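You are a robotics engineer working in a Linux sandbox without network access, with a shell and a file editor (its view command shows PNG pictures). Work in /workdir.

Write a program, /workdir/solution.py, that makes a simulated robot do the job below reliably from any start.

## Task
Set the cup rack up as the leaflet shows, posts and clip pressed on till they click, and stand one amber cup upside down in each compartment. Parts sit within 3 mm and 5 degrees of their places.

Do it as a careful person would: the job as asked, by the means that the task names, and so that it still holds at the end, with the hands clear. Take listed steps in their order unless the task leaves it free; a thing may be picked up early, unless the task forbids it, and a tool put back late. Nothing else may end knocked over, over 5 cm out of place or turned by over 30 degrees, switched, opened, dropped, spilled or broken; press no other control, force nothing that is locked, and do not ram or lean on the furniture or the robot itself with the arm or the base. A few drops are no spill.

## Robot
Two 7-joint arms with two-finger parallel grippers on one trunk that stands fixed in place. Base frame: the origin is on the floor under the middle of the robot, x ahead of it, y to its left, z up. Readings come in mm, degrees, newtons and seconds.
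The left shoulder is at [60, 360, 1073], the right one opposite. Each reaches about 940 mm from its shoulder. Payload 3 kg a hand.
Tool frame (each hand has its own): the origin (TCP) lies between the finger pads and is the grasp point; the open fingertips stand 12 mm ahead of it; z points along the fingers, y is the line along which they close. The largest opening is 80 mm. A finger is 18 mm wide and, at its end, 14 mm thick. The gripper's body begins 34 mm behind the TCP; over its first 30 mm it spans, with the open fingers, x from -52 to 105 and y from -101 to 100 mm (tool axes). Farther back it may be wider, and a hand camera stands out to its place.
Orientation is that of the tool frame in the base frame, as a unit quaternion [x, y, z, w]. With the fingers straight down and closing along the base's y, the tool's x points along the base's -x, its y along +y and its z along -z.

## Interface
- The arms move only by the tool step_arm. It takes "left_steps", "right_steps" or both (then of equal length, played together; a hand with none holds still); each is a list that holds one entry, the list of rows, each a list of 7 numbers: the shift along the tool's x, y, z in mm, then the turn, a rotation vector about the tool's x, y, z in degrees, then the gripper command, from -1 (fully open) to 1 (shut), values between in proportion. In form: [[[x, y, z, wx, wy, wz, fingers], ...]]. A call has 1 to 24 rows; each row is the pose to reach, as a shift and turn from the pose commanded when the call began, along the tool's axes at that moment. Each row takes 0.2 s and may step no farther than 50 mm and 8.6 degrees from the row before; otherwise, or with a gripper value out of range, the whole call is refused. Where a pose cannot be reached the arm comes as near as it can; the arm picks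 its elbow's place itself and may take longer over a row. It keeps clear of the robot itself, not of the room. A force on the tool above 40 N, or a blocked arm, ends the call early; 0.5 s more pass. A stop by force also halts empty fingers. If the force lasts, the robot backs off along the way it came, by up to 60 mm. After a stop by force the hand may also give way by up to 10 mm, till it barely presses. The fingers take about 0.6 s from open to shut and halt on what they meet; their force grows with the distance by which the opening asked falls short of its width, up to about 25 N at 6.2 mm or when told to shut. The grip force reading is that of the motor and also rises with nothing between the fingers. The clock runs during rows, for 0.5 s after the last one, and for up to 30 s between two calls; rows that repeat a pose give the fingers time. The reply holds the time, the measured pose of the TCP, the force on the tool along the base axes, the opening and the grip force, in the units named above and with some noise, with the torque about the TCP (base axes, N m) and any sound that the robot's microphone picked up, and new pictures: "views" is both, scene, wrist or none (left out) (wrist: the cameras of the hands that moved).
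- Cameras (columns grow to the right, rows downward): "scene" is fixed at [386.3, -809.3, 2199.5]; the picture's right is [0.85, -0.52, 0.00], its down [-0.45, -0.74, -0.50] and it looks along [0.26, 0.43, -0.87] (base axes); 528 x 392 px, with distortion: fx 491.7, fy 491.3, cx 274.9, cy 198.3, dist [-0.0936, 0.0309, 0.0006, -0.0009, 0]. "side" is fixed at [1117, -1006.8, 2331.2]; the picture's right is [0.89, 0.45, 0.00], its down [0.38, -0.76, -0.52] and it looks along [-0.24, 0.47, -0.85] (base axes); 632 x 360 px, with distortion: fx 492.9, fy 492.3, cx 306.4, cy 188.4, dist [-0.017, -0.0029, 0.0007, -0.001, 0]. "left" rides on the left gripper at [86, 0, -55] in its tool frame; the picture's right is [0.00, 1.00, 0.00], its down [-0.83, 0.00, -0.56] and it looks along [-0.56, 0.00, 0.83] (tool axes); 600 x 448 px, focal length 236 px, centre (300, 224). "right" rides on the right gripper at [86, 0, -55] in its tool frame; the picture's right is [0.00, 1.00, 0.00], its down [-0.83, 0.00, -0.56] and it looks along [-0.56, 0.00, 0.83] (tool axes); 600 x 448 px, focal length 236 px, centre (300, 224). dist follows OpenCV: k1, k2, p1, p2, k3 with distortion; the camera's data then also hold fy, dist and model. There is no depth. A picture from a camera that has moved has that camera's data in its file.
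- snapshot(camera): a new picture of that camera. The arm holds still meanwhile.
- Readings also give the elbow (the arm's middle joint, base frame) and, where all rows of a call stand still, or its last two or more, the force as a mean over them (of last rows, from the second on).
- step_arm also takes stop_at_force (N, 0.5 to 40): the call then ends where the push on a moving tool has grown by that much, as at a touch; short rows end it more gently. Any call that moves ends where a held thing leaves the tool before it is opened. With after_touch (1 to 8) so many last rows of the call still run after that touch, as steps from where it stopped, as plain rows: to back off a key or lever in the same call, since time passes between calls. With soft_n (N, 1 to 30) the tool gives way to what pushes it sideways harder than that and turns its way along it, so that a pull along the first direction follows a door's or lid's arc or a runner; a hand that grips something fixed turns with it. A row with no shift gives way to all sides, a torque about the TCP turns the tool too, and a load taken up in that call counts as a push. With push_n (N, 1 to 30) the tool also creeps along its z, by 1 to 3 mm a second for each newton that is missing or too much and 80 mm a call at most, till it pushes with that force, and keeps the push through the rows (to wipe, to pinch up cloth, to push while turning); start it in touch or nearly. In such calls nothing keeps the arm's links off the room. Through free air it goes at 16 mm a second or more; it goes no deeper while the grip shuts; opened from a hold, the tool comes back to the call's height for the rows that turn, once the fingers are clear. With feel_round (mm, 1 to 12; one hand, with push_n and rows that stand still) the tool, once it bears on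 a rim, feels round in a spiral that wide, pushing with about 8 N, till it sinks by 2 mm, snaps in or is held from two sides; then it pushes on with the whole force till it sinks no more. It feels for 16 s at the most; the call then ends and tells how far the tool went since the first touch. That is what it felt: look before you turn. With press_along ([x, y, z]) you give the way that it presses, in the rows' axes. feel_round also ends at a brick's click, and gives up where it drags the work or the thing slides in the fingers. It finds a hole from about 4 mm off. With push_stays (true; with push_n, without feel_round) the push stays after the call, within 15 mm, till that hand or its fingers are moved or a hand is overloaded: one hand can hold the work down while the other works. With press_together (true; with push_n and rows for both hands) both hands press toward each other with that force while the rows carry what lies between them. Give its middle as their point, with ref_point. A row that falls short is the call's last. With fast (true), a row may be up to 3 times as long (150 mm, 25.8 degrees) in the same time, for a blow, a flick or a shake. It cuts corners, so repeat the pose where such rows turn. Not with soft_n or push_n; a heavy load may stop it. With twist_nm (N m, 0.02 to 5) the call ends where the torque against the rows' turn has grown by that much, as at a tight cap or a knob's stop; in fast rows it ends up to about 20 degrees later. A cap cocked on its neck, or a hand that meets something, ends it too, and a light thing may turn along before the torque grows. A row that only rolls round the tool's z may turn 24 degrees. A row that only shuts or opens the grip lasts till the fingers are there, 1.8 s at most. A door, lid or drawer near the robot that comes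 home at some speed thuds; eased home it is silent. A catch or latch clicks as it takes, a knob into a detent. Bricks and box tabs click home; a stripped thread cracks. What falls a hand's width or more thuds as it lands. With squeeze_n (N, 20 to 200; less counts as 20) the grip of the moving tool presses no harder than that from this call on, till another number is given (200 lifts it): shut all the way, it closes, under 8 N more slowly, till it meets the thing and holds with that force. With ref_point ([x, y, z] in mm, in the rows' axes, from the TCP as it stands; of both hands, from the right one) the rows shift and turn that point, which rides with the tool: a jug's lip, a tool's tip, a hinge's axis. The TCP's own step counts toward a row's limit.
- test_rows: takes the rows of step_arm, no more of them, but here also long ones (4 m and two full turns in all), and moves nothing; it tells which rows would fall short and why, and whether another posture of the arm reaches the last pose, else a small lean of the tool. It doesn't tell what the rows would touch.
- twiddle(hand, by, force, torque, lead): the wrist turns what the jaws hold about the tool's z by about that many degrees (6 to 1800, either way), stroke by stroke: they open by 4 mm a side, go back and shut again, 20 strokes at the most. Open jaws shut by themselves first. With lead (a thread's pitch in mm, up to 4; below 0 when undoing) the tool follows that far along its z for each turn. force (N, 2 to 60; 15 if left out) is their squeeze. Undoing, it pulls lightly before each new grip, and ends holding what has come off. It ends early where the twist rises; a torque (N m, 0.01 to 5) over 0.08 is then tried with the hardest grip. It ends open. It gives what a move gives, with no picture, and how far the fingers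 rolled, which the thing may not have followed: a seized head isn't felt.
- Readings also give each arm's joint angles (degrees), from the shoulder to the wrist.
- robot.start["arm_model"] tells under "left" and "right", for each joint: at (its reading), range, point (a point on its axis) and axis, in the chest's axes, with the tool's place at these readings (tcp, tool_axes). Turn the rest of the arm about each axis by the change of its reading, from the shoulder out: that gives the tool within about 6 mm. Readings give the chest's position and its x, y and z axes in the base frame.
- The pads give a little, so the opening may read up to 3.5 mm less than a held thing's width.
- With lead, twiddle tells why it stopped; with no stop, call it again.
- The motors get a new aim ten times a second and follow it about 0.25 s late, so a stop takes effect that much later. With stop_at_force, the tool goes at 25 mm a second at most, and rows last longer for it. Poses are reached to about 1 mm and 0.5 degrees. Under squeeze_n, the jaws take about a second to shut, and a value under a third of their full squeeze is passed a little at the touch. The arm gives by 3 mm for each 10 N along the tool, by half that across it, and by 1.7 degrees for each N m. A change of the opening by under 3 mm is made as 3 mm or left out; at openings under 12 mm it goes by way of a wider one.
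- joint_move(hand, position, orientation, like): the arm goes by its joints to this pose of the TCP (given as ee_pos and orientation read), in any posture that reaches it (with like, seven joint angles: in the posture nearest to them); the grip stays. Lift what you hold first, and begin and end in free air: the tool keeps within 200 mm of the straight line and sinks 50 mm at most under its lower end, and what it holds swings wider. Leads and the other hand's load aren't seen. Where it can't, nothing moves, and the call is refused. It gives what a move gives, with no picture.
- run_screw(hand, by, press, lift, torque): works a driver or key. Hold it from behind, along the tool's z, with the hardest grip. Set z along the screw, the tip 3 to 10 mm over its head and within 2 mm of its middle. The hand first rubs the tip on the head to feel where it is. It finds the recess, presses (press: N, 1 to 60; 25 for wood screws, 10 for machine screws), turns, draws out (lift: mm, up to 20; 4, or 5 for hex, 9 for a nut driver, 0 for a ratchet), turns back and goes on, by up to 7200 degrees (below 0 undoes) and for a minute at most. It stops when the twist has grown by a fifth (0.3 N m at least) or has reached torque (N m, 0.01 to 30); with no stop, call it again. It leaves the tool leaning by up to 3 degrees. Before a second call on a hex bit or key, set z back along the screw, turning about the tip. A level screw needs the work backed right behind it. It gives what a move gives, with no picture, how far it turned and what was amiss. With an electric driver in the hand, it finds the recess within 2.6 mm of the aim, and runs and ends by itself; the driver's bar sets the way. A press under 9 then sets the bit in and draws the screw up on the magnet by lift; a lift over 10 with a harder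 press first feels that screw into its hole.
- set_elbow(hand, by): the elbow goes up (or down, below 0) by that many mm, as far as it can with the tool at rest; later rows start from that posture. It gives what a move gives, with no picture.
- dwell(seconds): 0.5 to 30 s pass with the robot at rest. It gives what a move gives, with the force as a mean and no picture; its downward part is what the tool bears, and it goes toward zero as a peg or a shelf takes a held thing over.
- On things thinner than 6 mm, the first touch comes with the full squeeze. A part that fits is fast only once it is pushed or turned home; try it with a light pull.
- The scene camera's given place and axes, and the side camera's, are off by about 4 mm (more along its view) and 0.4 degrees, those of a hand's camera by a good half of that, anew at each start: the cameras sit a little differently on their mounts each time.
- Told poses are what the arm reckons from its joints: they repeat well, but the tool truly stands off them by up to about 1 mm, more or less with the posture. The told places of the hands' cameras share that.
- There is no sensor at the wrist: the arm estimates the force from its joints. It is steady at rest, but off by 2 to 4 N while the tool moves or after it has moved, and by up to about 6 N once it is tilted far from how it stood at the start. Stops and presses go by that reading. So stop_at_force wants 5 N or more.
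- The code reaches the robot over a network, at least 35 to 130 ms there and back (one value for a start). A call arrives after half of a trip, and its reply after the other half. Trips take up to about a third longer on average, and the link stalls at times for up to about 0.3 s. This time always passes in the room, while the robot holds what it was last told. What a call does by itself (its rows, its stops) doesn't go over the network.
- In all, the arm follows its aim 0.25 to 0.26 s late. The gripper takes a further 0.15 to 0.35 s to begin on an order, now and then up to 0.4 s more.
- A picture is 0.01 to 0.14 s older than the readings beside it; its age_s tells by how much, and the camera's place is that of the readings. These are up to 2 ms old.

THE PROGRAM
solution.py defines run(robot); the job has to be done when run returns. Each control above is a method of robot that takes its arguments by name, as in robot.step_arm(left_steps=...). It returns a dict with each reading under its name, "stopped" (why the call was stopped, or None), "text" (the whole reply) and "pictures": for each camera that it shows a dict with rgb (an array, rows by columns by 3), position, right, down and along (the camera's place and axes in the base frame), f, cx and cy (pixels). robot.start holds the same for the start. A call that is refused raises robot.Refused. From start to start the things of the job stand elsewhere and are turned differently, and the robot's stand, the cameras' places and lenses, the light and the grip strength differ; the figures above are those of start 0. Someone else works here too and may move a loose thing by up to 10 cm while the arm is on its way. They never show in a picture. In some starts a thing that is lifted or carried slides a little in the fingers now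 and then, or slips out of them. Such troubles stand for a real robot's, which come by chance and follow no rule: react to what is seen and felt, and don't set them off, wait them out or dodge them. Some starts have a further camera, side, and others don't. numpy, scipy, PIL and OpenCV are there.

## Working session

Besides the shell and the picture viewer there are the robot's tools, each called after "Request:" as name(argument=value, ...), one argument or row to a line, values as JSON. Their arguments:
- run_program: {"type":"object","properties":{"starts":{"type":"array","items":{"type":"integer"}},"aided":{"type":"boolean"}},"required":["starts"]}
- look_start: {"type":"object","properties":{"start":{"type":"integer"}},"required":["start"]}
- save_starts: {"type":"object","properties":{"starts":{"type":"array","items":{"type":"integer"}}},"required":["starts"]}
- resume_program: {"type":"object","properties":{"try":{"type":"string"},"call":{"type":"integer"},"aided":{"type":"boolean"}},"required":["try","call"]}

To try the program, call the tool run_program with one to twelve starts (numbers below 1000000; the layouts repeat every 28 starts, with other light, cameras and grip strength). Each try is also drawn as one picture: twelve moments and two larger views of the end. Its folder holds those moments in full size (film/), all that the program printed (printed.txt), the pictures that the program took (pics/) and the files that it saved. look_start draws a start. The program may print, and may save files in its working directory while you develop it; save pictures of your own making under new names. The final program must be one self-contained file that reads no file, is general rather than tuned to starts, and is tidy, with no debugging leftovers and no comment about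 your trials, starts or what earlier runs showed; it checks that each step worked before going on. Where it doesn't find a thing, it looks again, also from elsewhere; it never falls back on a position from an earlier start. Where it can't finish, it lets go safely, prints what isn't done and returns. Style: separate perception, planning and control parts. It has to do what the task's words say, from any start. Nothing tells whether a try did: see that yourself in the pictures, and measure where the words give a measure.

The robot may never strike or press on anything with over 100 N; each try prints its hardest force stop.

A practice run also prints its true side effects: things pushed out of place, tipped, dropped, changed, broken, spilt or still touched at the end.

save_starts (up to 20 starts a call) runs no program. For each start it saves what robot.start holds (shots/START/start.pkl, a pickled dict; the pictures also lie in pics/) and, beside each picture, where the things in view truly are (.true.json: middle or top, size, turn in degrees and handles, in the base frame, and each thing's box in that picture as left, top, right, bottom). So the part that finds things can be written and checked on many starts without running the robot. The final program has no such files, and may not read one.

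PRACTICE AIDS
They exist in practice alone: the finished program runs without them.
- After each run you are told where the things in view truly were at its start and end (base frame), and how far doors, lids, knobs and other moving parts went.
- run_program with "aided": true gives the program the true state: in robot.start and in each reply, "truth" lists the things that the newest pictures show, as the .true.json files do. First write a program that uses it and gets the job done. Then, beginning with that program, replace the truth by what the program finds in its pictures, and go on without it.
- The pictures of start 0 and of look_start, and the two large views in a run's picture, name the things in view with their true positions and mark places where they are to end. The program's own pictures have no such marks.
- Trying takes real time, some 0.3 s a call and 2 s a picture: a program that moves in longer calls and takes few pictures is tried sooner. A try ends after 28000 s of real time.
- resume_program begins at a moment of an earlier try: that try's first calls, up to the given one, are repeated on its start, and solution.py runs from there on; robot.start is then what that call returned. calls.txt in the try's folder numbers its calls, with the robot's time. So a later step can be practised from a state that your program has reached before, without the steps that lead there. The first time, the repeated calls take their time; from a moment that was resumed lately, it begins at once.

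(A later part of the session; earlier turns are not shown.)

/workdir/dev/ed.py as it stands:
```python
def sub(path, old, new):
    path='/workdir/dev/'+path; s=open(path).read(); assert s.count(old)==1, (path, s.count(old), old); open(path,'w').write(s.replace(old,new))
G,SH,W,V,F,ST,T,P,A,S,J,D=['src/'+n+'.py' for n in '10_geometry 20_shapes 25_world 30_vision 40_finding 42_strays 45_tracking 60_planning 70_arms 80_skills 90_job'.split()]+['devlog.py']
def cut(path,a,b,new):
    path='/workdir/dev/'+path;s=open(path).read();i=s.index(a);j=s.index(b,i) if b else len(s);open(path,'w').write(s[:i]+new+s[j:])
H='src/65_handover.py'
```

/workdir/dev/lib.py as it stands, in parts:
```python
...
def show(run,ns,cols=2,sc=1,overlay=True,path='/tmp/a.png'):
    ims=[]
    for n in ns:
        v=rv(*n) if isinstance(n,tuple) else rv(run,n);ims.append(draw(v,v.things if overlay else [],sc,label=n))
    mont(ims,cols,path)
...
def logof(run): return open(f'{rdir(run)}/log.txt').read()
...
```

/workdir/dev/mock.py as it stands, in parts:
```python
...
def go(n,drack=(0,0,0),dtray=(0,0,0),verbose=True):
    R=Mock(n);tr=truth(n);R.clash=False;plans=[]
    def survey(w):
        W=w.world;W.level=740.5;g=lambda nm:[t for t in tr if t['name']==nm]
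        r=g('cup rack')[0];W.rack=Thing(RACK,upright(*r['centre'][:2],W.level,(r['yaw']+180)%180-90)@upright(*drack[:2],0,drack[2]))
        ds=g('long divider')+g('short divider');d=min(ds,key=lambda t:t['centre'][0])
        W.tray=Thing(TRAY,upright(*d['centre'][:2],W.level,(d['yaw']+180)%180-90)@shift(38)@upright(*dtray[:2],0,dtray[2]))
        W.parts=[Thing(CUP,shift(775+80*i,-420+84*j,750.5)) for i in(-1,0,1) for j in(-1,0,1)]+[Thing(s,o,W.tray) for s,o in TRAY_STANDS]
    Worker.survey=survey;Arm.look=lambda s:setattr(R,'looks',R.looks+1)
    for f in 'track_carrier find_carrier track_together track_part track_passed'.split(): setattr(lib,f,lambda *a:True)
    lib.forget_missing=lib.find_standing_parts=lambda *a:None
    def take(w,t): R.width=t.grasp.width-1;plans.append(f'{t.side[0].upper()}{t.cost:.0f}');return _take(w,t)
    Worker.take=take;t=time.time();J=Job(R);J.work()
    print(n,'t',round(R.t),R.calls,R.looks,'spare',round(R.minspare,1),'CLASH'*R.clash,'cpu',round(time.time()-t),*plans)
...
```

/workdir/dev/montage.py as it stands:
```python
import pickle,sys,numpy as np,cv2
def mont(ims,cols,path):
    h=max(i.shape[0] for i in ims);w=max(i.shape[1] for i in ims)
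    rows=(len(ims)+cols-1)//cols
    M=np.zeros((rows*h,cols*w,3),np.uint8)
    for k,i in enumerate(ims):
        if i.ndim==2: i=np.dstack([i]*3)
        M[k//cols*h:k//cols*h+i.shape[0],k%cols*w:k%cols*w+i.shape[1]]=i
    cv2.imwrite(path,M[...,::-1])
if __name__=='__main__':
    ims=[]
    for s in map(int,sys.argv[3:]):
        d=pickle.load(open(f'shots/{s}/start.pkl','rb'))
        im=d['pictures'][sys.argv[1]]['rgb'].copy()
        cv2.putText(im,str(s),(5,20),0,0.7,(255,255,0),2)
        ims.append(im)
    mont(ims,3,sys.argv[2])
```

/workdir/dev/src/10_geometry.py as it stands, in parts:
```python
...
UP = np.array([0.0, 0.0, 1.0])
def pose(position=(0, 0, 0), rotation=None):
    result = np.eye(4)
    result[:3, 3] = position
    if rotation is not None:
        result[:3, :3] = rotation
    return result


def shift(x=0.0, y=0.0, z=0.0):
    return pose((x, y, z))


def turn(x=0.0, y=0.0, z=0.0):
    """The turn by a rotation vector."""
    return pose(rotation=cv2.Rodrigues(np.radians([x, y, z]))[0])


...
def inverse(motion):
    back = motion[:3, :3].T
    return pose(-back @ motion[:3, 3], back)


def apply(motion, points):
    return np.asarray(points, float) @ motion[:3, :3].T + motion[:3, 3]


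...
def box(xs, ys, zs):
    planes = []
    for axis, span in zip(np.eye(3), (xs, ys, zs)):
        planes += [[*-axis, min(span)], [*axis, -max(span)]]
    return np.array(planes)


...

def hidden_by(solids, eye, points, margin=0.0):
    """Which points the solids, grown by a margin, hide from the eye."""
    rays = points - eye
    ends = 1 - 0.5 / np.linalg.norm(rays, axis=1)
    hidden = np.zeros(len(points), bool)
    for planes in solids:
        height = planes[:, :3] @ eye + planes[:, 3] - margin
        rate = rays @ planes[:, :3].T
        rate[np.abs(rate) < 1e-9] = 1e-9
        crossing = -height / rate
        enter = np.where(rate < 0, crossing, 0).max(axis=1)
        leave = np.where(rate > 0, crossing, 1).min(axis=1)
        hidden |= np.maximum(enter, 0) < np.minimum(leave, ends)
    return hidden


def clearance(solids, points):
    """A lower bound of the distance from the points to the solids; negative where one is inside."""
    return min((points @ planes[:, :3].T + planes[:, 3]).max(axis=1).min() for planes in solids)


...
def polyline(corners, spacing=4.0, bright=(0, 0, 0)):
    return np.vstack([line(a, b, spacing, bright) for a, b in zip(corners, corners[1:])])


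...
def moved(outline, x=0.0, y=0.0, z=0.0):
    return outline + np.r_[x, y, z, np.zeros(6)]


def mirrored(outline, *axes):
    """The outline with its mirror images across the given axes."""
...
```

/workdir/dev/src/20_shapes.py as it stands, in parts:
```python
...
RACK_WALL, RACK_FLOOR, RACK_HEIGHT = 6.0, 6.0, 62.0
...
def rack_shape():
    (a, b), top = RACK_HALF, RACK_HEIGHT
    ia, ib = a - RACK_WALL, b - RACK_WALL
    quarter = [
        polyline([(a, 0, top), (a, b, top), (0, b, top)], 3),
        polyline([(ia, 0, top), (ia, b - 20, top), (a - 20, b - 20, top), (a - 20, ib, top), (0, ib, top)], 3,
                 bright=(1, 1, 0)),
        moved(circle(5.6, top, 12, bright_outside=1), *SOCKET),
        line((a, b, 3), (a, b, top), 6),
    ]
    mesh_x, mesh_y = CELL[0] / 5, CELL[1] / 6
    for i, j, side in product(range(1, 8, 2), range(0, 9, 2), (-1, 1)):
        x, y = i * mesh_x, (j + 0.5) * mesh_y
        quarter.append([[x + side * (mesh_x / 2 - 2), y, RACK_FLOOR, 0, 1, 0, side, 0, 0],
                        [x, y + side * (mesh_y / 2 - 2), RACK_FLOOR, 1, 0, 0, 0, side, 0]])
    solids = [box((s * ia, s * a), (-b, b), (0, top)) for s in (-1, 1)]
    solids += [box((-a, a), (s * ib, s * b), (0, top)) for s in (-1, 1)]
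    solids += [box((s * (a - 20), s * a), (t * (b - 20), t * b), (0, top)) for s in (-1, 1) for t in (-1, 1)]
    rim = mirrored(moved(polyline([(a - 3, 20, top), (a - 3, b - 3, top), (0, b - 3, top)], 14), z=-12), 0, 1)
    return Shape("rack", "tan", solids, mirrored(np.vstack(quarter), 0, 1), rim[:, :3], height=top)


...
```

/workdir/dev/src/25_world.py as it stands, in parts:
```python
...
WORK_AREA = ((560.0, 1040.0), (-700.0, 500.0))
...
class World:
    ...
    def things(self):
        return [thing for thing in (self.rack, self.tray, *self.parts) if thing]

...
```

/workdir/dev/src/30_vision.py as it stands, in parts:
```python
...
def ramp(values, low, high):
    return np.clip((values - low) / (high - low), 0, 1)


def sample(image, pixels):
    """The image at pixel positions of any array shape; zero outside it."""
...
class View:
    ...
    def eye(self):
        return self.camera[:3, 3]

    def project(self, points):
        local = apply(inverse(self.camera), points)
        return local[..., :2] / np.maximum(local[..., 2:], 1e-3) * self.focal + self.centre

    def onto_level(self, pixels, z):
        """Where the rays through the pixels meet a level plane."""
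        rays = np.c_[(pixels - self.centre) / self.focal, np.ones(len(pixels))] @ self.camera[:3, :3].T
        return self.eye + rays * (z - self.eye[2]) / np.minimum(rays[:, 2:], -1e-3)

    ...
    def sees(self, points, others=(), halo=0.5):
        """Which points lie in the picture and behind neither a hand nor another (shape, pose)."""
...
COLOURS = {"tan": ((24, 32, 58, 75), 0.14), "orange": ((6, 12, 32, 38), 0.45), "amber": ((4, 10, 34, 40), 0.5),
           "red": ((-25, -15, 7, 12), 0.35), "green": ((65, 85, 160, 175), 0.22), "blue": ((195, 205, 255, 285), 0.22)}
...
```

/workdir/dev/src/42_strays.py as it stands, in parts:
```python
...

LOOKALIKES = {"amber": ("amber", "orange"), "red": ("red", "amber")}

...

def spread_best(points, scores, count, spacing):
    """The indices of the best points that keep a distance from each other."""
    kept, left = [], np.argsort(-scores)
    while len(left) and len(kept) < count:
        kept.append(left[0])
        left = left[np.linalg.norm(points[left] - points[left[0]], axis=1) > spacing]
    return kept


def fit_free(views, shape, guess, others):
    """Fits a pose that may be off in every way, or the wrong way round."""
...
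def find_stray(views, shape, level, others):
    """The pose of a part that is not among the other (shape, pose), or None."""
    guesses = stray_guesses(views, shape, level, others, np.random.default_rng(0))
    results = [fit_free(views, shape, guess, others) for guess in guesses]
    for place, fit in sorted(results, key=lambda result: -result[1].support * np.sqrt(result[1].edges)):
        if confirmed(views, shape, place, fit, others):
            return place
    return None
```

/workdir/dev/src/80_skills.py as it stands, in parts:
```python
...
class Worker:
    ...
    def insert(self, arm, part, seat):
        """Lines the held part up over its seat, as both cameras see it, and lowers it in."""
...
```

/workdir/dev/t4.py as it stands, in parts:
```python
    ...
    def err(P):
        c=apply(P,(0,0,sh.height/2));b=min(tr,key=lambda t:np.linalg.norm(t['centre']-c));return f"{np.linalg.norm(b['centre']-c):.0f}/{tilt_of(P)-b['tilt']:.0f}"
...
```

```bash
cd /workdir/dev; cat src/90_job.py devlog.py; cat lib.py score.py
```

```text
# ======================================================================================
# The job
# ======================================================================================

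RACK_WORKPLACE = (695.0, -122.0)
TRAY_WORK_DEPTH = 720.0
MOST_SETBACKS, MOST_TRIES = 6, 20


class Job:
    """Works through the leaflet, choosing each step from what is known of the table at that time."""

    def __init__(self, robot):
        self.worker = Worker(robot)
        self.world = self.worker.world
        self.tries, self.setbacks = Counter(), Counter()
        self.homes, self.inspected = {}, False

    def worth_trying(self, words):
        return self.tries[words] < MOST_TRIES and self.setbacks[words] < MOST_SETBACKS

    def inspect(self):
        self.worker.inspect()
        self.inspected = not self.world.open_seats()

    def draw_near(self, transfer, goal):
        home = self.world.levelled(transfer.thing)
        arm = self.worker.take(transfer)
        self.homes.setdefault(transfer.thing, home)
        self.worker.drag(arm, transfer.thing, goal)

    def slide_back(self, carrier):
        home = pose(self.homes[carrier][:3, 3], self.world.levelled(carrier)[:3, :3])
        transfer = carrier.shape is TRAY and plan_drag(self.world, carrier, home)
        if transfer:
            self.worker.drag(self.worker.take(transfer), carrier, home)
        else:
            self.worker.push(carrier, home[:3, 3])

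    def drawing_near(self, carrier):
        """The step, if one is needed, that slides the rack or the tray to where the hands reach all of it."""
        place = self.world.levelled(carrier)
        if carrier.shape is RACK:
            goal = upright(*RACK_WORKPLACE, self.world.level)
        else:
            goal = place @ shift(min(0, TRAY_WORK_DEPTH - place[0, 3]) / place[0, 0])
        distance, angle = apart(place, goal)
        if (distance > 10 or angle > 4) and (transfer := plan_drag(self.world, carrier, goal)):
            yield f"drawing the {carrier.shape.name} near", partial(self.draw_near, transfer, goal)

    def sliding_back(self, carrier):
        if carrier in self.homes and apart(carrier.pose, self.homes[carrier])[0] > 22:
            yield f"sliding the {carrier.shape.name} back", partial(self.slide_back, carrier)

    def handling(self, arm, due):
        """The steps for a part that is in a hand."""
        worker, world = self.worker, self.world
        part, = world.load(arm)
        seats = [seat for seat in due if seat.shape is part.shape and not world.blocked(seat)]
        for seat in seats:
            if (tool := plan_delivery(world, arm.side, part, part.own, world.goal(seat))) is not None:
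                yield seat.name, partial(worker.fill, seat, tool)
        useful = useful_grasps(world, part, [world.goal(seat) for seat in seats])
        if handover := plan_handover(world, part, arm.side, Grasp(inverse(part.own), arm.gap, 0), useful):
            yield seats[0].name, partial(worker.hand_over, handover)
        yield "putting the held part down", worker.put_down

    def steps(self):
        """The steps that are due, the most urgent first, as (words, action)."""
        worker, world = self.worker, self.world
        if not world.tray:
            yield "finding the rack and the tray", worker.survey
            return
        seats = world.open_seats()
        due = [seat for seat in seats if seat.shape is seats[0].shape and self.worth_trying(seat.name)]
        if worker.holder:
            yield from self.handling(worker.holder, due)
            return
        for part in world.parts:
            if part.seat and part.shape in PUSH_FITS and not part.clicked:
                yield f"the click of the {part.seat.name}", partial(worker.press_home, part)
        if due:
            yield from self.drawing_near(world.rack)
        yield from (self.drawing_near if due and due[0].shape in DIVIDERS else self.sliding_back)(world.tray)
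        if due:
            yield due[0].name, partial(worker.fetch, due)
        if not seats and not self.inspected:
            yield "the last check of the cups", self.inspect
        yield from self.sliding_back(world.rack)

    def attempt(self, words, action):
        self.tries[words] += 1
        try:
            action()
        except Trouble as trouble:
            print(f"{words}: {trouble}")
            self.setbacks[words] += 1
            return False
        return True

    def recover(self):
        self.worker.back_off()
        if self.world.tray:
            self.worker.review()

    def work(self):
        while step := next((step for step in self.steps() if self.worth_trying(step[0])), None):
            if not self.attempt(*step):
                any(self.attempt("looking again", self.recover) for _ in SWINGS)
        any(self.attempt("withdrawing the hands", self.worker.withdraw) for _ in range(MOST_SETBACKS))
        left = dict.fromkeys([words for words, _ in self.steps()] + [seat.name for seat in self.world.open_seats()])
        print("Not done: " + "; ".join(left) if left else "The rack is set up and filled.")


def run(robot):
    Job(robot).work()


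# ---- development logging ----
import pickle as _pk, time as _tm, sys as _sys, os as _os, traceback as _tb
np.set_printoptions(precision=1,suppress=True,linewidth=200)
_st={'n':0,'t0':_tm.time()}
def dbg(*a):
    with open('log.txt','a') as f: print(*[round(float(x),2) if isinstance(x,(float,np.floating)) else x for x in a],file=f)
def _where():
    f=_sys._getframe(2);n=[]
    while f and f.f_code.co_name!='run':
        if f.f_code.co_name not in('play','move','<listcomp>','wrapped','fill','look_from'): n.append(f.f_code.co_name)
        f=f.f_back
    return '/'.join(n[:2][::-1])
_call=Arms.call
def _c(self,control,**kw):
    r=_call(self,control,**kw);_st['n']+=1;_st['text']=r.get('text')
    side='left' if 'left_steps' in kw or kw.get('hand')=='left' else 'right';a=self[side]
    dbg(f"#{_st['n']} t{r['time']:.0f} w{_tm.time()-_st['t0']:.0f} {_where()} {side[0].upper()}",a.pose[:3,3],'g',a.gap,'F',a.force,'HEARD '+r['heard'] if r.get('heard') else '',(r['stopped'] or '')[15:130].split(';')[0],*[l for l in r['text'].split('\n') if 'out of reach' in l])
    return r
Arms.call=_c
def _l(self):
    r=self.arms.robot.snapshot(camera=self.side)
    v=View(r["pictures"][self.side],self.side,{a.side:(a.pose,a.gap) for a in self.arms.values()},self.mount,self.gains)
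    _st['n']+=1;v.n=_st['n']
    _os.makedirs('views',exist_ok=True)
    w=_st.get('world');tag=lambda c: None if c is None else getattr(c,'side',None) or c.shape.name
    _pk.dump(dict(raw=cv2.imencode('.png',v.raw)[1],told=v.told,f=v.focal,side=v.side,hands=v.hands,mount=self.mount,gains=self.gains,truth=r.get('truth'),level=w.level,
        things=[(t.shape.name,t.pose) for t in w.things()],tags=[(tag(t.carrier),t.seat and t.seat.name) for t in w.things()]),open(f"views/{_st['n']:03d}.pkl",'wb'))
    dbg(f"#{_st['n']} look {self.side[0].upper()} {_where()}")
    return v
Arm.look=_l
_winit=World.__init__
def _wi(self,*a,**k): _winit(self,*a,**k);_st.setdefault('world',self)
World.__init__=_wi
def _after(name,show):
    f=globals().get(name)
    if f is None: return
    def wrapped(*a,**k):
        t=_tm.process_time();r=f(*a,**k);_st['cpu']=_tm.process_time()-t;show(r,*a,**k);return r
    globals()[name]=wrapped
_after('confirmed',lambda r,views,shape,place,fit,others,*a:dbg('   ','ok' if r else 'NO',shape.name,place[:3,3],round(yaw_of(place),1),'d',fit.unknowns,'s',fit.support,fit.edges,'c',*colour_share(views,shape,place,others)))
_after('plan_transfer',lambda r,*a,**k:dbg('   plan',*((r.side,'cost',r.cost,'lean',180-tilt_of(r.leave),'roll',roll_of(r.side,r.take),roll_of(r.side,r.leave),'spare',spare_reach(r.side,r.take),spare_reach(r.side,r.leave)) if r else ['none']),'cpu',_st['cpu']))
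_after('calibrate_mount',lambda r,*a:dbg('   mount',as_step(r[0]),as_step(r[1])))
_after('shift_of_mount',lambda r,*a:dbg('   mount0',as_step(r)))
def _ti(self,*a): Exception.__init__(self,*a);dbg('TROUBLE',*a);(('short' in a[0]) or a[0][0]!='t' or 'row' in a[0]) and dbg('TEXT',repr(_st.get('text')))
Trouble.__init__=_ti
_fill=Worker.fill
def _f(self,seat,*a): dbg('==',seat.name);return _fill(self,seat,*a)
Worker.fill=_f;_f.__code__=_f.__code__.replace(co_name='fill')
_holds=Seat.holds
def _h(self,own,slack=0.0):
    r=_holds(self,own,slack);e=as_step(inverse(nearest_like(self.shape,self.place,own))@own)
    if np.linalg.norm(e[:3])<25: dbg('    sits' if r else '    OFF',self.name,(own-self.place)[:3,3],e[3:])
    return r
Seat.holds=_h
_att=Job.attempt
def _a(self,words,action):
    if not words.endswith(('cup','post','divider','clip')): dbg('==',words)
    return _att(self,words,action)
Job.attempt=_a
_run=run
def run(robot):
    try: _run(robot)
    except Exception: dbg(_tb.format_exc());raise
    finally: print('calls',_st['n'],'wall',round(_tm.time()-_st['t0']))
import glob,sys,pickle,json,time
for f in sorted(glob.glob('/workdir/dev/src/*.py')): exec(compile(open(f).read(),f,'exec'))
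from montage import mont
def shot(s,side):
    d=pickle.load(open(f'/workdir/shots/{s}/start.pkl','rb'))
    hands={h:(pose(d[h+'_ee_pos'],Rotation.from_quat(d[h+'_orientation']).as_matrix()),d[h+'_finger_gap']) for h in('left','right')}
    return View(d['pictures'][side],side,hands)
def truth(s): return json.load(open(f'/workdir/shots/{s}/pics/000_scene.true.json'))['things']
def draw(view,items,sc=2,crop=None,others=(),label=None):
    im=cv2.resize(view.raw,None,fx=sc,fy=sc,interpolation=cv2.INTER_CUBIC)
    cols=[(0,255,255),(255,0,255),(255,255,0),(0,255,0)]
    for k,(sh,pl) in enumerate(items):
        eye=apply(inverse(pl),view.eye);o=sh.outline(eye);o=o[~hidden_by(sh.solids,eye,o[:,:3],-0.25-0.012*sh.width)]
        P=apply(pl,o[:,:3])
        if sh.name!='pads': P=P[view.sees(P,others)]
        for u in (view.project(P)+.5)*sc-.5: cv2.circle(im,(int(u[0]*16),int(u[1]*16)),12,cols[k%4],-1,cv2.LINE_AA,4)
    if crop is not None:
        c=view.project(np.array(crop[0],float))*sc;w,h=crop[1:]
        im=cv2.getRectSubPix(im,(w,h),(float(round(c[0])),float(round(c[1]))))
    im=im[::-1,::-1].copy()
    if label: cv2.putText(im,str(label),(3,14),0,0.5,(255,255,0),1)
    return im
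np.set_printoptions(precision=2,suppress=True,linewidth=170)
def oldview(path,gap=80):
    p=json.load(open(path[:-4]+'.json'));p['rgb']=cv2.imread(path)[...,::-1].copy();side=path.split('_')[-1][:-4]
    v0=shot(0,side);rel=inverse(v0.tool)@v0.told
    cam=pose(p['position'],Rotation.from_matrix(np.array([p[k] for k in('right','down','along')]).T).as_matrix())
    return View(p,side,{side:(cam@inverse(rel),gap)})
def resid(sg,x,reach=3):
    rise,pk,sl=sg.profiles(x,reach)
    bend = np.minimum(rise[:, :-2] - 2 * rise[:, 1:-1] + rise[:, 2:], -1e-6)
    fr = np.clip(0.5 * (rise[:, :-2] - rise[:, 2:]) / bend, -0.5, 0.5)
    found = (np.arange(1, rise.shape[1] - 1) + fr) * .5 - reach
    w=pk[:,1:-1]*np.exp(-.5*(found/1.5)**2);b=w.argmax(1);r=np.arange(len(b))
    return found[r,b],w[r,b]
SH={s.name:s for s in (RACK,TRAY,POST,CLIP,CUP,*DIVIDERS)}
def rdir(run): return glob.glob(f'/workdir/runs/{run:03d}_*')[0] if isinstance(run,int) else f'/workdir/runs/{run[0]:03d}_start{run[1]}'
def rv(run,n):
    d=pickle.load(open(f'{rdir(run)}/views/{n:03d}.pkl','rb'))
    T=d['told'];p=dict(rgb=cv2.imdecode(d['raw'],1),position=T[:3,3],right=T[:3,0],down=T[:3,1],along=T[:3,2],f=d['f'],cx=300,cy=224)
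    v=View(p,d['side'],d['hands'],d['mount'],d['gains']);v.things=[(SH[a],b) for a,b in d['things']];v.n=n;v.d=d;return v
def orth(v,O,A,B,ar,br,s,grid=10,label=None):
    a=np.arange(ar[0],ar[1],1/s);b=np.arange(br[1],br[0],-1/s)
    X=np.array(O)+a[None,:,None]*np.array(A)+b[:,None,None]*np.array(B)
    uv=v.project(X).astype(np.float32)
    im=cv2.remap(v.raw,uv[...,0],uv[...,1],cv2.INTER_CUBIC);ov=im.copy()
    if grid:
        for g in range(int(np.ceil(ar[0]/grid))*grid,int(ar[1]),grid):
            x=int(round((g-ar[0])*s));cv2.line(ov,(x,0),(x,9999),(0,255,255),1);cv2.putText(im,str(g),(x+1,10),0,0.35,(255,0,255),1)
        for g in range(int(np.ceil(br[0]/grid))*grid,int(br[1]),grid):
            y=int(round((br[1]-g)*s));cv2.line(ov,(0,y),(9999,y),(0,255,255),1);cv2.putText(im,str(g),(1,y-1),0,0.35,(255,0,255),1)
        im=cv2.addWeighted(im,0.8,ov,0.2,0)
    if label is not None: cv2.putText(im,str(label),(3,im.shape[0]-4),0,0.45,(255,255,0),1)
    return im
def facing(v,O,ar,br,s,grid=10):
    d=unit((np.array(O)-v.eye)*[1,1,0]);return orth(v,O,np.cross(d,UP),UP,ar,br,s,grid,getattr(v,'n',''))
def anchored(v,ref,members=None):
    """move the view's camera so that the rack it sees lies at ref"""
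    r0=v.things[0][1];mem=members or alone(RACK)
    P,f=fit_pose([v],mem,r0,(4,4,3,.5,.5,2),(4,4,0,0,0,1.5),v.things[1:])
    M=ref@inverse(P);v.camera=M@v.camera;v.hands={k:(M@t,g) for k,(t,g) in v.hands.items()};v.tool=M@v.tool
    v.things=[(s,ref@inverse(r0)@p) for s,p in v.things];v.sup=f.support;return v
def parfit(views,make,x0,place,sig,its=8,skip=None,tols=(2.5,2,1.5,1.2,1,.8,.7,.6)):
    """make(x)->Shape ; place(x,view)->pose"""
    x=np.array(x0,float);sig=np.array(sig,float)
    for it,tol in zip(range(its),tols):
        J=[];R=[];W=[]
        for v in views:
            sh=make(x);pl=place(x,v);eye=apply(inverse(pl),v.eye);o=sh.outline(eye)
            ok=~hidden_by(sh.solids,eye,o[:,:3],-0.25-0.012*sh.width)
            ok&=v.sees(apply(pl,o[:,:3]),[(s,p) for s,p in v.things if np.linalg.norm(p[:3,3]-pl[:3,3])>12 or s.name!=sh.name])
            px=v.project(apply(pl,o[:,:3]));al=unit(v.project(apply(pl,o[:,:3]+.1*o[:,3:6]))-px);ac=al[:,::-1]*[-1,1]
            j=np.zeros((len(o),len(x)))
            for k in range(len(x)):
                x2=x.copy();x2[k]+=1e-3;p2=place(x2,v);o2=make(x2).outline(apply(inverse(p2),v.eye))
                if len(o2)==len(o): j[:,k]=((v.project(apply(p2,o2[:,:3]))-px)*ac).sum(1)/1e-3
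            offs=np.arange(-7,7.01,.25);sp=px[:,None]+offs[:,None]*ac[:,None]
            c=sum(sample(v.rgb,sp+t*al[:,None]) for t in(-1,0,1))/3
            rise=np.linalg.norm(c[:,4:]-c[:,:-4],axis=2);of=offs[2:-2]
            st=rise**2/(rise**2+(5+.06*c[:,2:-2].mean(2))**2)*(rise>=maximum_filter1d(rise,11,axis=1))
            w=st*np.exp(-.5*(of/tol)**2);b=w.argmax(1);r=np.arange(len(b))
            J.append(j[ok]);R.append(of[b][ok]);W.append(w[r,b][ok])
        J=np.vstack(J);R=np.concatenate(R);W=np.concatenate(W)
        N=(J.T*W)@J+np.diag(sig**-2.);x=x+np.linalg.solve(N,(J.T*W)@R-(x-x0)/sig**2)
    return x,W.mean(),len(W),np.sqrt(np.diag(np.linalg.inv(N)))
def fixline(a,b,n):
    a,b=np.array(a,float),np.array(b,float);s=(np.arange(n)[:,None]+.5)/n
    return np.c_[a+s*(b-a),np.tile([*unit(b-a),0,0,0],(n,1))]
def show(run,ns,cols=2,sc=1,overlay=True,path='/tmp/a.png'):
    ims=[]
    for n in ns:
        v=rv(*n) if isinstance(n,tuple) else rv(run,n);ims.append(draw(v,v.things if overlay else [],sc,label=n))
    mont(ims,cols,path)
import re
def logof(run): return open(f'{rdir(run)}/log.txt').read()
class Hand:
    def __init__(s,side,pose): s.side,s.pose=side,pose
def world_of(v):
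    W=World(level=v.d['level']);C={None:None,**{h:Hand(h,v.hands[h][0]) for h in v.hands}}
    for (sh,P),(c,seat) in zip(v.things,v.d['tags']):
        t=Thing(sh,P)
        if sh in(RACK,TRAY): setattr(W,sh.name,t);C[sh.name]=t
        else: t.put(P,C[c],next((x for x in SEATS if x.name==seat),None));W.parts.append(t)
    return W
def held_pairs(runs,word):
    for run in runs:
        for blk in logof(run).split('\n== ')[1:]:
            name=blk.split('\n')[0];m=re.search(r'#(\d+) look . insert/both',blk)
            if name.endswith(word) and m:
                vs=[rv(run,int(m[1])+k) for k in(0,1)];W=world_of(vs[0])
                if track_together(W,*vs,W.rack): yield (run[1],int(m[1]),name),W,vs,[p for p in W.parts if isinstance(p.carrier,Hand)][0]
"""true final offsets in the rack frame, from the last views of a run"""
from lib import *
def tpose(t): return upright(*t['centre'][:2],t['foot_top_z'][0],(t['yaw']+180)%180-90)
NM={'long divider':LONG_DIVIDER,'short divider':SHORT_DIVIDER,'amber cup':CUP,'stacking post':POST}
for d in sorted(glob.glob(f'/workdir/runs/{int(sys.argv[1]):03d}_*'),key=lambda d:int(d.split('start')[1])):
    run=(int(sys.argv[1]),int(d.split('start')[1]));L=logof(run);n=int(re.findall(r'#(\d+) look',L)[-1]);v=rv(run,n);T=v.d['truth'] or [];out=''
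    rk=[t for t in T if t['name']=='cup rack']
    if rk:
        R=upright(*tpose(rk[0])[:3,3],float(re.findall(r'ok rack \[.*?\] (\S+)',L)[-1]));e={}
        for t in T:
            if t['name'] in NM: e.setdefault(t['name'][-3:],[]).append(min(np.linalg.norm((R@s.place-tpose(t))[:3,3]) for s in SEATS if s.shape is NM[t['name']]))
        out=' '.join(f'{k}:{len(x)}/{max(x):.1f}' for k,x in e.items())
    print(run[1],out,'snaps',L.count('HEARD snap'),'thuds',L.count('HEARD thud'),'troubles',L.count('TROUBLE'),'Fmax',max(abs(float(x)) for m in re.findall(r' F \[(.*?)\]',L) for x in m.split()))
```

```bash
cd /workdir/dev; sed -i 's/lambda \*a:True/lambda *a,**k:True/; s/lambda \*a:None/lambda *a,**k:None/' mock.py; nproc; free -g | head -2; ls ../shots | tr '\n' ' '; echo; time (for s in 0 2 4 9 12 14 16; do python3 mock.py $s > /tmp/m$s.txt 2>&1 & done; wait); tail -n 8 /tmp/m{0,2,4,9,12,14,16}.txt | cut -c1-220
```

```text
2
               total        used        free      shared  buff/cache   available
Mem:               3           0           3           0           0           3
0 1 10 11 12 13 14 15 16 17 2 28 29 3 30 31 32 33 34 35 36 37 38 39 4 40 41 42 43 44 45 5 6 7 8 9 
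==> /tmp/m0.txt <==
The rack is set up and filled.
0 t 508 202 100 spare 16.2  cpu 25 R1 L-1 R12 L1 L14 L7 L8 R2 L5 L0 L3 L1 R2 R1 R1 R1 R1 R1 R4 R4 R4

==> /tmp/m2.txt <==
The rack is set up and filled.
2 t 516 204 100 spare 20.2  cpu 25 R1 L-1 L13 L1 L14 L5 L8 R5 L5 L0 L3 L1 R2 R1 R1 R1 R1 R1 R4 R4 R4

==> /tmp/m4.txt <==
The rack is set up and filled.
4 t 521 204 100 spare 22.2  cpu 25 R1 L-1 L13 L1 L14 L3 L7 R5 L5 L0 L3 L1 R2 R1 R1 R1 R1 R1 R4 R4 R4

==> /tmp/m9.txt <==
The rack is set up and filled.
9 t 520 205 100 spare 22.2  cpu 25 R1 L-1 L13 L1 L14 L4 L7 R3 L5 L0 L3 L1 R2 R1 R1 R1 R1 R1 R4 R4 R4

==> /tmp/m12.txt <==
The rack is set up and filled.
12 t 518 204 100 spare 20.6  cpu 25 R1 L-1 L13 L1 L14 L5 L8 R5 L5 L0 L3 L1 R2 R1 R1 R1 R1 R1 R4 R4 R4

==> /tmp/m14.txt <==
The rack is set up and filled.
14 t 519 204 100 spare 22.2  cpu 25 R1 L-1 L13 L1 L14 L3 L7 R10 L5 L0 L3 L1 R2 R1 R1 R1 R1 R1 R4 R4 R4

==> /tmp/m16.txt <==
The rack is set up and filled.
16 t 521 205 100 spare 22.2  cpu 25 R1 L-1 L13 L1 L14 L3 L8 R5 L5 L0 L3 L1 R2 R1 R1 R1 R1 R1 R4 R4 R4
real	0m27.400s
user	0m53.727s
sys	0m0.447s
```

```bash
cd /workdir/runs; ls | tr '\n' ' '; echo; for d in 0*; do [ -f $d/log.txt ] && grep -H -B12 "TROUBLE the load slipped" $d/log.txt | grep -E "==|TROUBLE|HEARD|left the" | cut -c1-190; done; cat ../dev/t4.py
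```

```text
003_start0 004_start0 005_start0 006_start0 007_start1 007_start2 007_start3 009_start1 009_start2 009_start3 010_start4 010_start5 010_start6 010_start7 011_start10 011_start11 011_start12 011_start13 011_start14 011_start15 011_start16 011_start17 011_start2 011_start3 011_start8 011_start9 
011_start13/log.txt-== far left post
011_start13/log.txt-#116 t233 w287 attempt/go L [702.  113.1 865. ] g 0.0 F [-0.2  0.3  0.9]  9 (left hand): the held thing left the tool
011_start13/log.txt:TROUBLE the load slipped in the left hand
011_start17/log.txt-== near left post
011_start17/log.txt-#135 t258 w303 attempt/go L [605.9 119.5 866. ] g 0.0 F [ 0.6 -0.6 -0.3]  9 (left hand): the held thing left the tool
011_start17/log.txt:TROUBLE the load slipped in the left hand
011_start2/log.txt-== near left post
011_start2/log.txt-#150 t297 w346 attempt/go L [610.8 180.8 868.1] g 0.0 F [ 0.2 -0.5  1.3]  8 (left hand): the held thing left the tool
011_start2/log.txt:TROUBLE the load slipped in the left hand
from lib import *
import re,lib
NM={'cup rack':RACK,'long divider':LONG_DIVIDER,'short divider':SHORT_DIVIDER,'amber cup':CUP,'stacking post':POST}
cases=[(1,173,SHORT_DIVIDER),(1,205,SHORT_DIVIDER),(1,304,POST),(1,440,CUP),(2,179,SHORT_DIVIDER),(2,509,CUP),(2,587,POST),(3,173,SHORT_DIVIDER),(3,226,SHORT_DIVIDER),(3,304,POST),(3,402,CUP),(2,418,CUP)]
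ims=[]
for s,n,sh in cases:
    ns=[int(m) for m in re.findall(r'#(\d+) look . attempt/overviews',open(f'../runs/009_start{s}/log.txt').read())]
    vs=[rv((9,s),k) for k in ns[ns.index(n):][:2]];T={}
    for v in vs:
        for t in v.d['truth']: T[(t['name'],tuple(np.round(np.array(t['centre'])/10)))]=t
    T=list(T.values())
    oth=[(NM[t['name']],upright(*t['centre'][:2],t['foot_top_z'][0],t['yaw']+90)) for t in T if t['tilt']<5 and t['name'] in NM]+[x for x in vs[0].things if x[0] in(TRAY,CLIP,POST) or x[0] is CUP and x[1][1,3]<-300]
    t=time.time();G=stray_guesses(vs,sh,740.5,oth,np.random.default_rng(0));t1=time.time()-t
    R=[fit_free(vs,sh,g,oth) for g in G];t2=time.time()-t-t1
    tr=[t for t in T if NM.get(t['name']) is sh and t['tilt']>=5]
    def err(P):
        c=apply(P,(0,0,sh.height/2));b=min(tr,key=lambda t:np.linalg.norm(t['centre']-c));return f"{np.linalg.norm(b['centre']-c):.0f}/{tilt_of(P)-b['tilt']:.0f}"
    print(s,n,sh.name,f'{t1:.1f} {t2:.1f}',' | '.join(f'{err(g)}>{err(P)} {f.support:.2f} {f.edges}' for g,(P,f) in zip(G,R)))
    P,f=max(R,key=lambda r:r[1].support*np.sqrt(r[1].edges))
    ims.append(draw(vs[0],[(sh,P)],2.2 if sh is not POST else 4,(apply(P,(0,0,sh.height/2)),300,260),oth,(s,n)))
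mont(ims,4,'/tmp/a.png')
```

```bash
cd /workdir/dev; cat > /tmp/x.py <<E
from lib import *
for run in ((11,13),(11,2),(11,17)):
    L=logof(run);i=L.index('TROUBLE the load slipped');print(run);print('\n'.join(l[:150] for l in L[:i].split('\n')[-6:]));print(re.findall(r'#(\d+) look (.)',L[i:])[:14])
E
cp /tmp/x.py x.py; python3 x.py
```

```text
(11, 13)
    ok post [621.8 202.3 749.1] -2.1 d [ 0.7 -0.6 -0.2  0.  -0.   0. ] s 0.35 86 c 0.76 1.0
#113 t227 w281 lower_fingers/feel L [622.  203.3 799.9] g 33.3 F [-2.  -0.1  2. ]  
#114 t229 w283 grip/open L [622.  203.3 800. ] g 17.0 F [-1.8 -0.1  2. ]  
#115 t230 w285 fetch/rise L [622.2 203.5 825. ] g 17.0 F [ 0.8  1.5 -0.3]  
#116 t233 w287 attempt/go L [702.  113.1 865. ] g 0.0 F [-0.2  0.3  0.9]  9 (left hand): the held thing left the tool

[('122', 'R'), ('124', 'R'), ('126', 'L'), ('128', 'L'), ('130', 'R'), ('132', 'R'), ('134', 'L'), ('140', 'L'), ('141', 'R'), ('150', 'L'), ('151', 'R'), ('153', 'L'), ('159', 'L'), ('160', 'R')]
(11, 2)
    ok post [618.1 254.1 748.8] 2.2 d [ 0.1  0.1 -0.1  0.  -0.   0. ] s 0.36 91 c 0.97 1.0
#147 t292 w341 lower_fingers/feel L [618.3 254.2 799.8] g 33.4 F [ 0.4 -0.3  1.4]  
#148 t294 w342 grip/open L [618.3 254.2 799.8] g 17.2 F [ 0.5 -0.3  1.4]  
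#149 t295 w344 fetch/rise L [618.4 254.6 824.2] g 17.2 F [-0.1  0.1  0.3]  
#150 t297 w346 attempt/go L [610.8 180.8 868.1] g 0.0 F [ 0.2 -0.5  1.3]  8 (left hand): the held thing left the tool

[('155', 'R'), ('157', 'R'), ('159', 'L'), ('161', 'L'), ('163', 'R'), ('165', 'R'), ('167', 'L'), ('173', 'L'), ('174', 'R'), ('182', 'L'), ('183', 'R'), ('186', 'R'), ('188', 'R'), ('190', 'L')]
(11, 17)
    ok post [620.4 228.8 748. ] 0.6 d [-0. -0. -0.  0. -0.  0.] s 0.31 91 c 0.71 1.0
#132 t253 w298 lower_fingers/feel L [620.7 228.9 798.1] g 33.0 F [ 0.1 -1.4 -0.5]  
#133 t254 w299 grip/open L [620.7 228.9 798.3] g 16.8 F [-0.2 -1.2 -0.3]  
#134 t256 w301 fetch/rise L [620.8 229.  823.2] g 16.8 F [-0.5 -1.1 -1.9]  
#135 t258 w303 attempt/go L [605.9 119.5 866. ] g 0.0 F [ 0.6 -0.6 -0.3]  9 (left hand): the held thing left the tool

[('140', 'R'), ('142', 'R'), ('144', 'L'), ('146', 'L'), ('148', 'R'), ('150', 'R'), ('152', 'L'), ('158', 'L'), ('159', 'R'), ('166', 'L'), ('167', 'R'), ('170', 'R'), ('172', 'R'), ('174', 'L')]
```

```bash
cd /workdir/dev; cat > x.py <<E
from lib import *
a=[int(n) for n in re.findall(r'#(\d+) look L',logof((11,13)))][2]
b=[int(n) for n in re.findall(r'#(\d+) look L',logof((11,3)))][3]
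show(None,[((11,13),126),((11,13),128),((11,13),a),((11,3),b)],2,1,False)
E
python3 x.py
```

```text
(no output)
```

View /tmp/a.png

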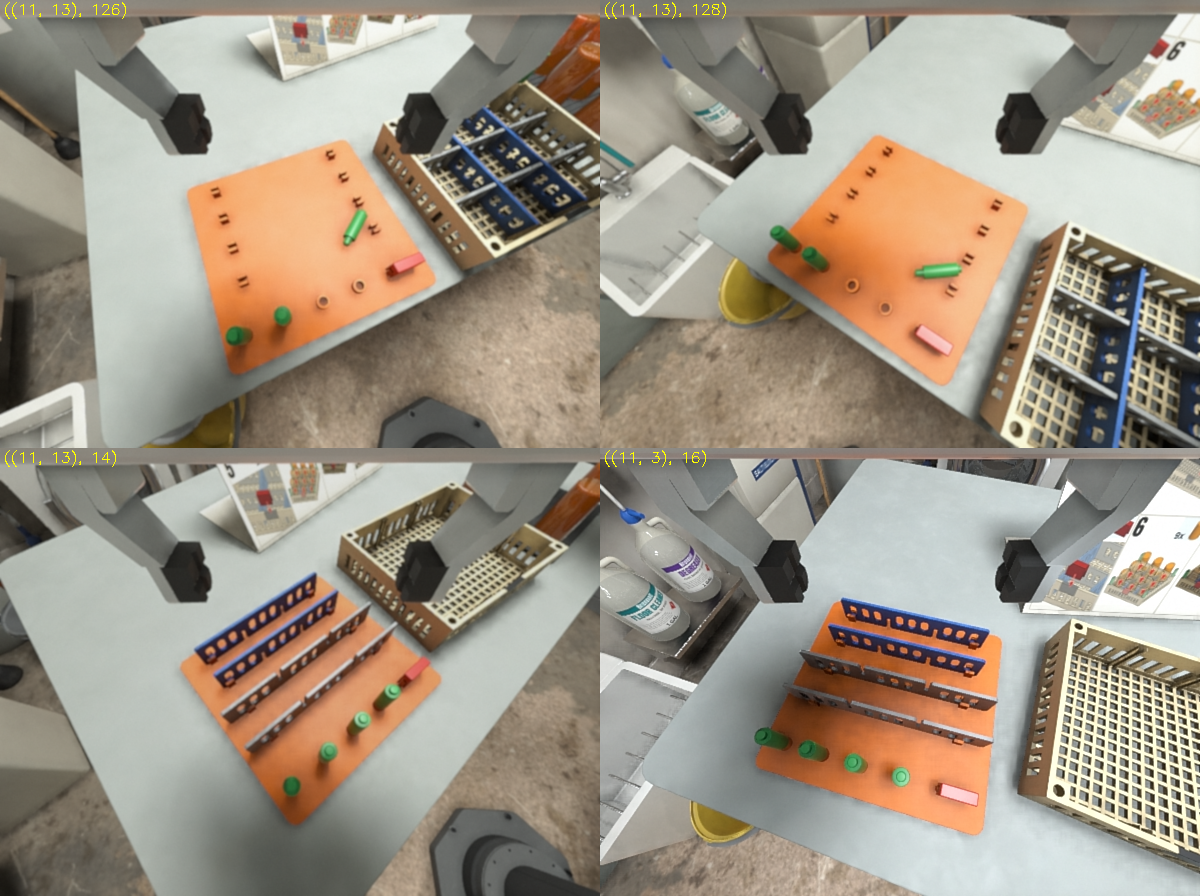

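```bash
cd /workdir/dev; cat > /tmp/e.py <<'E'
import sys;sys.path.insert(0,'/workdir/dev')
from ed import *
cut(G,'def hidden_by','def clearance','''def first_hits(solids, eye, points, margin=0.0):
    """After what share of its way each ray from the eye to a point meets the solids, grown by a margin; else 1."""
    rays, shares = points - eye, np.ones(len(points))
    for planes in solids:
        height = planes[:, :3] @ eye + planes[:, 3] - margin
        rate = rays @ planes[:, :3].T
        rate[np.abs(rate) < 1e-9] = 1e-9
        crossing = -height / rate
        enter = np.where(rate < 0, crossing, 0).max(axis=1, initial=0)
        leave = np.where(rate > 0, crossing, 1).min(axis=1)
        shares = np.where(enter < np.minimum(leave, shares), enter, shares)
    return shares


def hidden_by(solids, eye, points, margin=0.0):
    """Which points the solids, grown by a margin, hide from the eye."""
    return first_hits(solids, eye, points, margin) < 1 - 0.5 / np.linalg.norm(points - eye, axis=1)


''')
cut(ST,'LOOKALIKES =','def spread_best','''# For a part's colour: how far things of other colours, and the bare table, pass for it.
LOOKALIKES = {"grey": {"table": 1.0, "tan": 0.4, "orange": 0.0}, "amber": {"orange": 0.9, "red": 1.0},
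              "red": {"orange": 0.3, "amber": 1.0}}
CLUE_STEP = 2


def in_work_area(points):
    return np.all([(points[:, k] > low) & (points[:, k] < high) for k, (low, high) in enumerate(WORK_AREA)], axis=0)


class Clues:
    """What the pixels of a view say about a part that is not among the known things.

    A pixel speaks for the part where it has its colour unexpectedly, and against it where it has another.
    """

    def __init__(self, view, colour, level, others):
        rows, columns = np.mgrid[:view.raw.shape[0]:CLUE_STEP, :view.raw.shape[1]:CLUE_STEP]
        pixels = np.c_[columns.ravel(), rows.ravel()]
        spots = view.onto_level(pixels, level)
        alike = {colour: 1.0, **LOOKALIKES.get(colour, {})}
        expected, free = np.full(len(spots), alike.get("table", 0.0)), view.sees(spots).astype(float)
        for shape, place in others:
            outline = view.project(apply(place, shape.skin))
            near = np.flatnonzero(np.all((pixels > outline.min(axis=0) - 8) & (pixels < outline.max(axis=0) + 8), axis=1))
            hits = first_hits(shape.solids, apply(inverse(place), view.eye), apply(inverse(place), spots[near]), 2.5)
            free[near] = np.minimum(free[near], hits)
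            if shape.colour in alike:
                expected[near[hits < 1]] = alike[shape.colour]
        mask = 1 - np.max([view.mask(c) for c in COLOURS], axis=0) if colour == "grey" else view.mask(colour)
        votes = mask[rows, columns] * (2 - expected.reshape(rows.shape)) - 1
        depths = (free * np.linalg.norm(spots - view.eye, axis=1)).reshape(rows.shape)
        self.view, self.image = view, np.float32(np.dstack([votes, depths]))
        self.pixels = pixels[(cv2.blur(votes, (2, 2)).ravel() > 0.3) & (free > 0)]

    def rate(self, bodies):
        """For bodies given by their points: the area, as at 1 m, that speaks for each less the area against it."""
        pixels = self.view.project(bodies)
        votes, depths = np.moveaxis(sample(self.image, pixels / CLUE_STEP), -1, 0)
        distances = np.linalg.norm(bodies - self.view.eye, axis=2)
        x, y = np.moveaxis(pixels - pixels.mean(axis=1, keepdims=True), -1, 0) * distances / self.view.focal
        areas = np.sqrt(np.abs((x * x).mean(axis=1) * (y * y).mean(axis=1) - (x * y).mean(axis=1) ** 2))
        return areas * (votes * (distances < depths + 8)).mean(axis=1)


def flips(shape):
    """The turns about a shape's middle that change its silhouette little."""
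    return [shift(z=shape.height / 2) @ turn(y=angle) @ shift(z=-shape.height / 2) for angle in (0, 180)]


def stray_guesses(views, shape, level, others):
    """Poses for a part that is not among the other (shape, pose), the likeliest first: a random search."""
    random = np.random.default_rng(0)
    clues = [Clues(view, shape.colour, level, others) for view in views]
    points = np.vstack([random.permutation(shape.body)[:30], random.choice(shape.skin, 30)]) - shape.height / 2 * UP
    levers = np.linalg.norm(np.cross(points[:, None], np.eye(3)), axis=2).mean(axis=0)

    def rate(middles, turns):
        bodies = middles[:, None] + 0.93 * points @ turns.as_matrix().transpose(0, 2, 1)
        foot = bodies[..., 2].min(axis=1) - level
        plausible = in_work_area(middles) * ramp(foot, -12, 0) * (1 - ramp(foot, RACK_HEIGHT, 2 * RACK_HEIGHT))
        scores = sum(clue.rate(bodies) for clue in clues)
        return np.minimum(scores, scores * plausible)

    middles = np.vstack([np.zeros((0, 3))] + [clue.view.onto_level(random.choice(clue.pixels, 600), level + height)
                                              for clue in clues if len(clue.pixels) for height in (10, 25, 45, 65, 85)])
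    middles = middles[in_work_area(middles)]
    if not len(middles):
        return []
    angles = np.c_[random.uniform(0, 360, len(middles)), random.choice([0, 30, 60, 90, 90], len(middles))]
    turns = Rotation.from_euler("ZY", angles, degrees=True)
    for count, scales in ((80, (14, 10, 10, 7, 7, 5)), (12, (7, 5, 4, 3, 3, 2, 2, 1.5, 1)), (4, ())):
        kept = spread_best(middles, rate(middles, turns), count, 12)
        middles, turns = middles[kept], turns[kept]
        brood = 1500 // len(kept)
        parents = np.repeat(np.arange(len(kept)), brood)
        for scale in scales:
            steps = random.normal(0, scale, (len(parents), 6)) * random.integers(0, 2, (len(parents), 6))
            steps[::brood] = 0
            middles = middles[parents] + steps[:, :3]
            turns = turns[parents] * Rotation.from_rotvec(steps[:, 3:] / levers)
            best = rate(middles, turns).reshape(-1, brood).argmax(axis=1) + brood * np.arange(len(kept))
            middles, turns = middles[best], turns[best]
    stray_guesses.scores = rate(middles, turns)
    return [pose(middle, rotation) @ shift(z=-shape.height / 2)
            for middle, rotation, score in zip(middles, turns.as_matrix(), rate(middles, turns)) if score > 0]


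''')
sub(ST,"    guesses = stray_guesses(views, shape, level, others, np.random.default_rng(0))\n    results = [fit_free(views, shape, guess, others) for guess in guesses]","    results = [fit_free(views, shape, guess, others) for guess in stray_guesses(views, shape, level, others)]")
sub(SH,"    rim = mirrored(moved(polyline([(a - 3, 20","    solids.append(box((-a, a), (-b, b), (0, RACK_FLOOR - 1)))\n    rim = mirrored(moved(polyline([(a - 3, 20")
sub('t4.py',",oth,np.random.default_rng(0))",",oth)")
sub('t4.py',"f'{err(g)}>{err(P)} {f.support:.2f} {f.edges}' for g,(P,f) in zip(G,R)","f'[{sc:.0f}]{err(g)}>{err(P)} {f.support:.2f} {f.edges}' for g,sc,(P,f) in zip(G,stray_guesses.scores,R)")
sub('t4.py',"    P,f=max(R,","    if not R: continue\n    P,f=max(R,")
E
python3 /tmp/e.py; python3 t4.py
```

```text
1 173 short divider 1.0 2.0 [422]6/-4>1/106 0.46 678 | [396]531/3>527/3 0.00 0 | [326]25/-9>49/120 0.24 688 | [296]39/-9>23/121 0.28 694
1 205 short divider 1.0 2.5 [1604]5/-34>2/-0 0.62 754 | [1445]39/-35>39/-1 0.38 677 | [938]46/-18>74/-1 0.47 621 | [924]62/-8>55/-1 0.39 652
1 304 post 0.9 1.0 [184]198/-85>198/-90 0.42 169 | [148]204/29>199/-17 0.27 155 | [95]4/-0>2/-0 0.67 171 | [91]9/-4>2/-1 0.66 171
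1 440 cup 1.0 1.1 [737]6/60>1/-1 0.37 260 | [671]17/63>1/2 0.39 236 | [436]36/34>36/41 0.07 176 | [394]40/31>45/28 0.17 144
2 179 short divider 0.9 2.0 [1572]4/-37>2/-1 0.50 767 | [1266]32/-44>3/-1 0.50 768 | [1072]27/-31>20/-32 0.33 757
2 509 cup 1.0 1.0 [1058]9/19>5/17 0.26 213 | [1005]50/14>36/13 0.18 170 | [996]21/15>20/16 0.20 177 | [976]40/18>35/22 0.18 217
2 587 post 0.9 0.8 [164]4/-12>3/-15 0.32 123 | [154]20/-15>26/-22 0.34 111 | [132]47/-14>47/-20 0.31 96 | [114]297/13>295/-5 0.30 134
3 173 short divider 1.0 2.7 [1270]8/112>1/2 0.44 785 | [958]21/-13>19/-11 0.17 697 | [819]43/48>36/31 0.15 591 | [791]33/-10>1/2 0.43 785
3 226 short divider 1.1 2.4 [1674]18/-25>18/3 0.40 634 | [1542]58/-37>72/16 0.24 536 | [1527]58/-25>72/2 0.39 560 | [1498]12/-54>1/3 0.49 648
3 304 post 0.9 1.0 [228]201/-77>202/85 0.41 117 | [166]215/42>206/-50 0.30 122 | [98]12/-6>2/-2 0.40 109 | [87]6/18>2/-2 0.41 111
3 402 cup 1.0 1.2 [615]5/22>4/97 0.18 235 | [538]24/88>15/26 0.16 222 | [534]14/83>6/89 0.15 214 | [427]34/54>27/62 0.10 209
2 418 cup 1.0 1.2 [598]13/105>9/116 0.20 263 | [563]5/28>4/26 0.17 280 | [450]34/51>35/49 0.15 202 | [354]40/71>33/72 0.16 204
```

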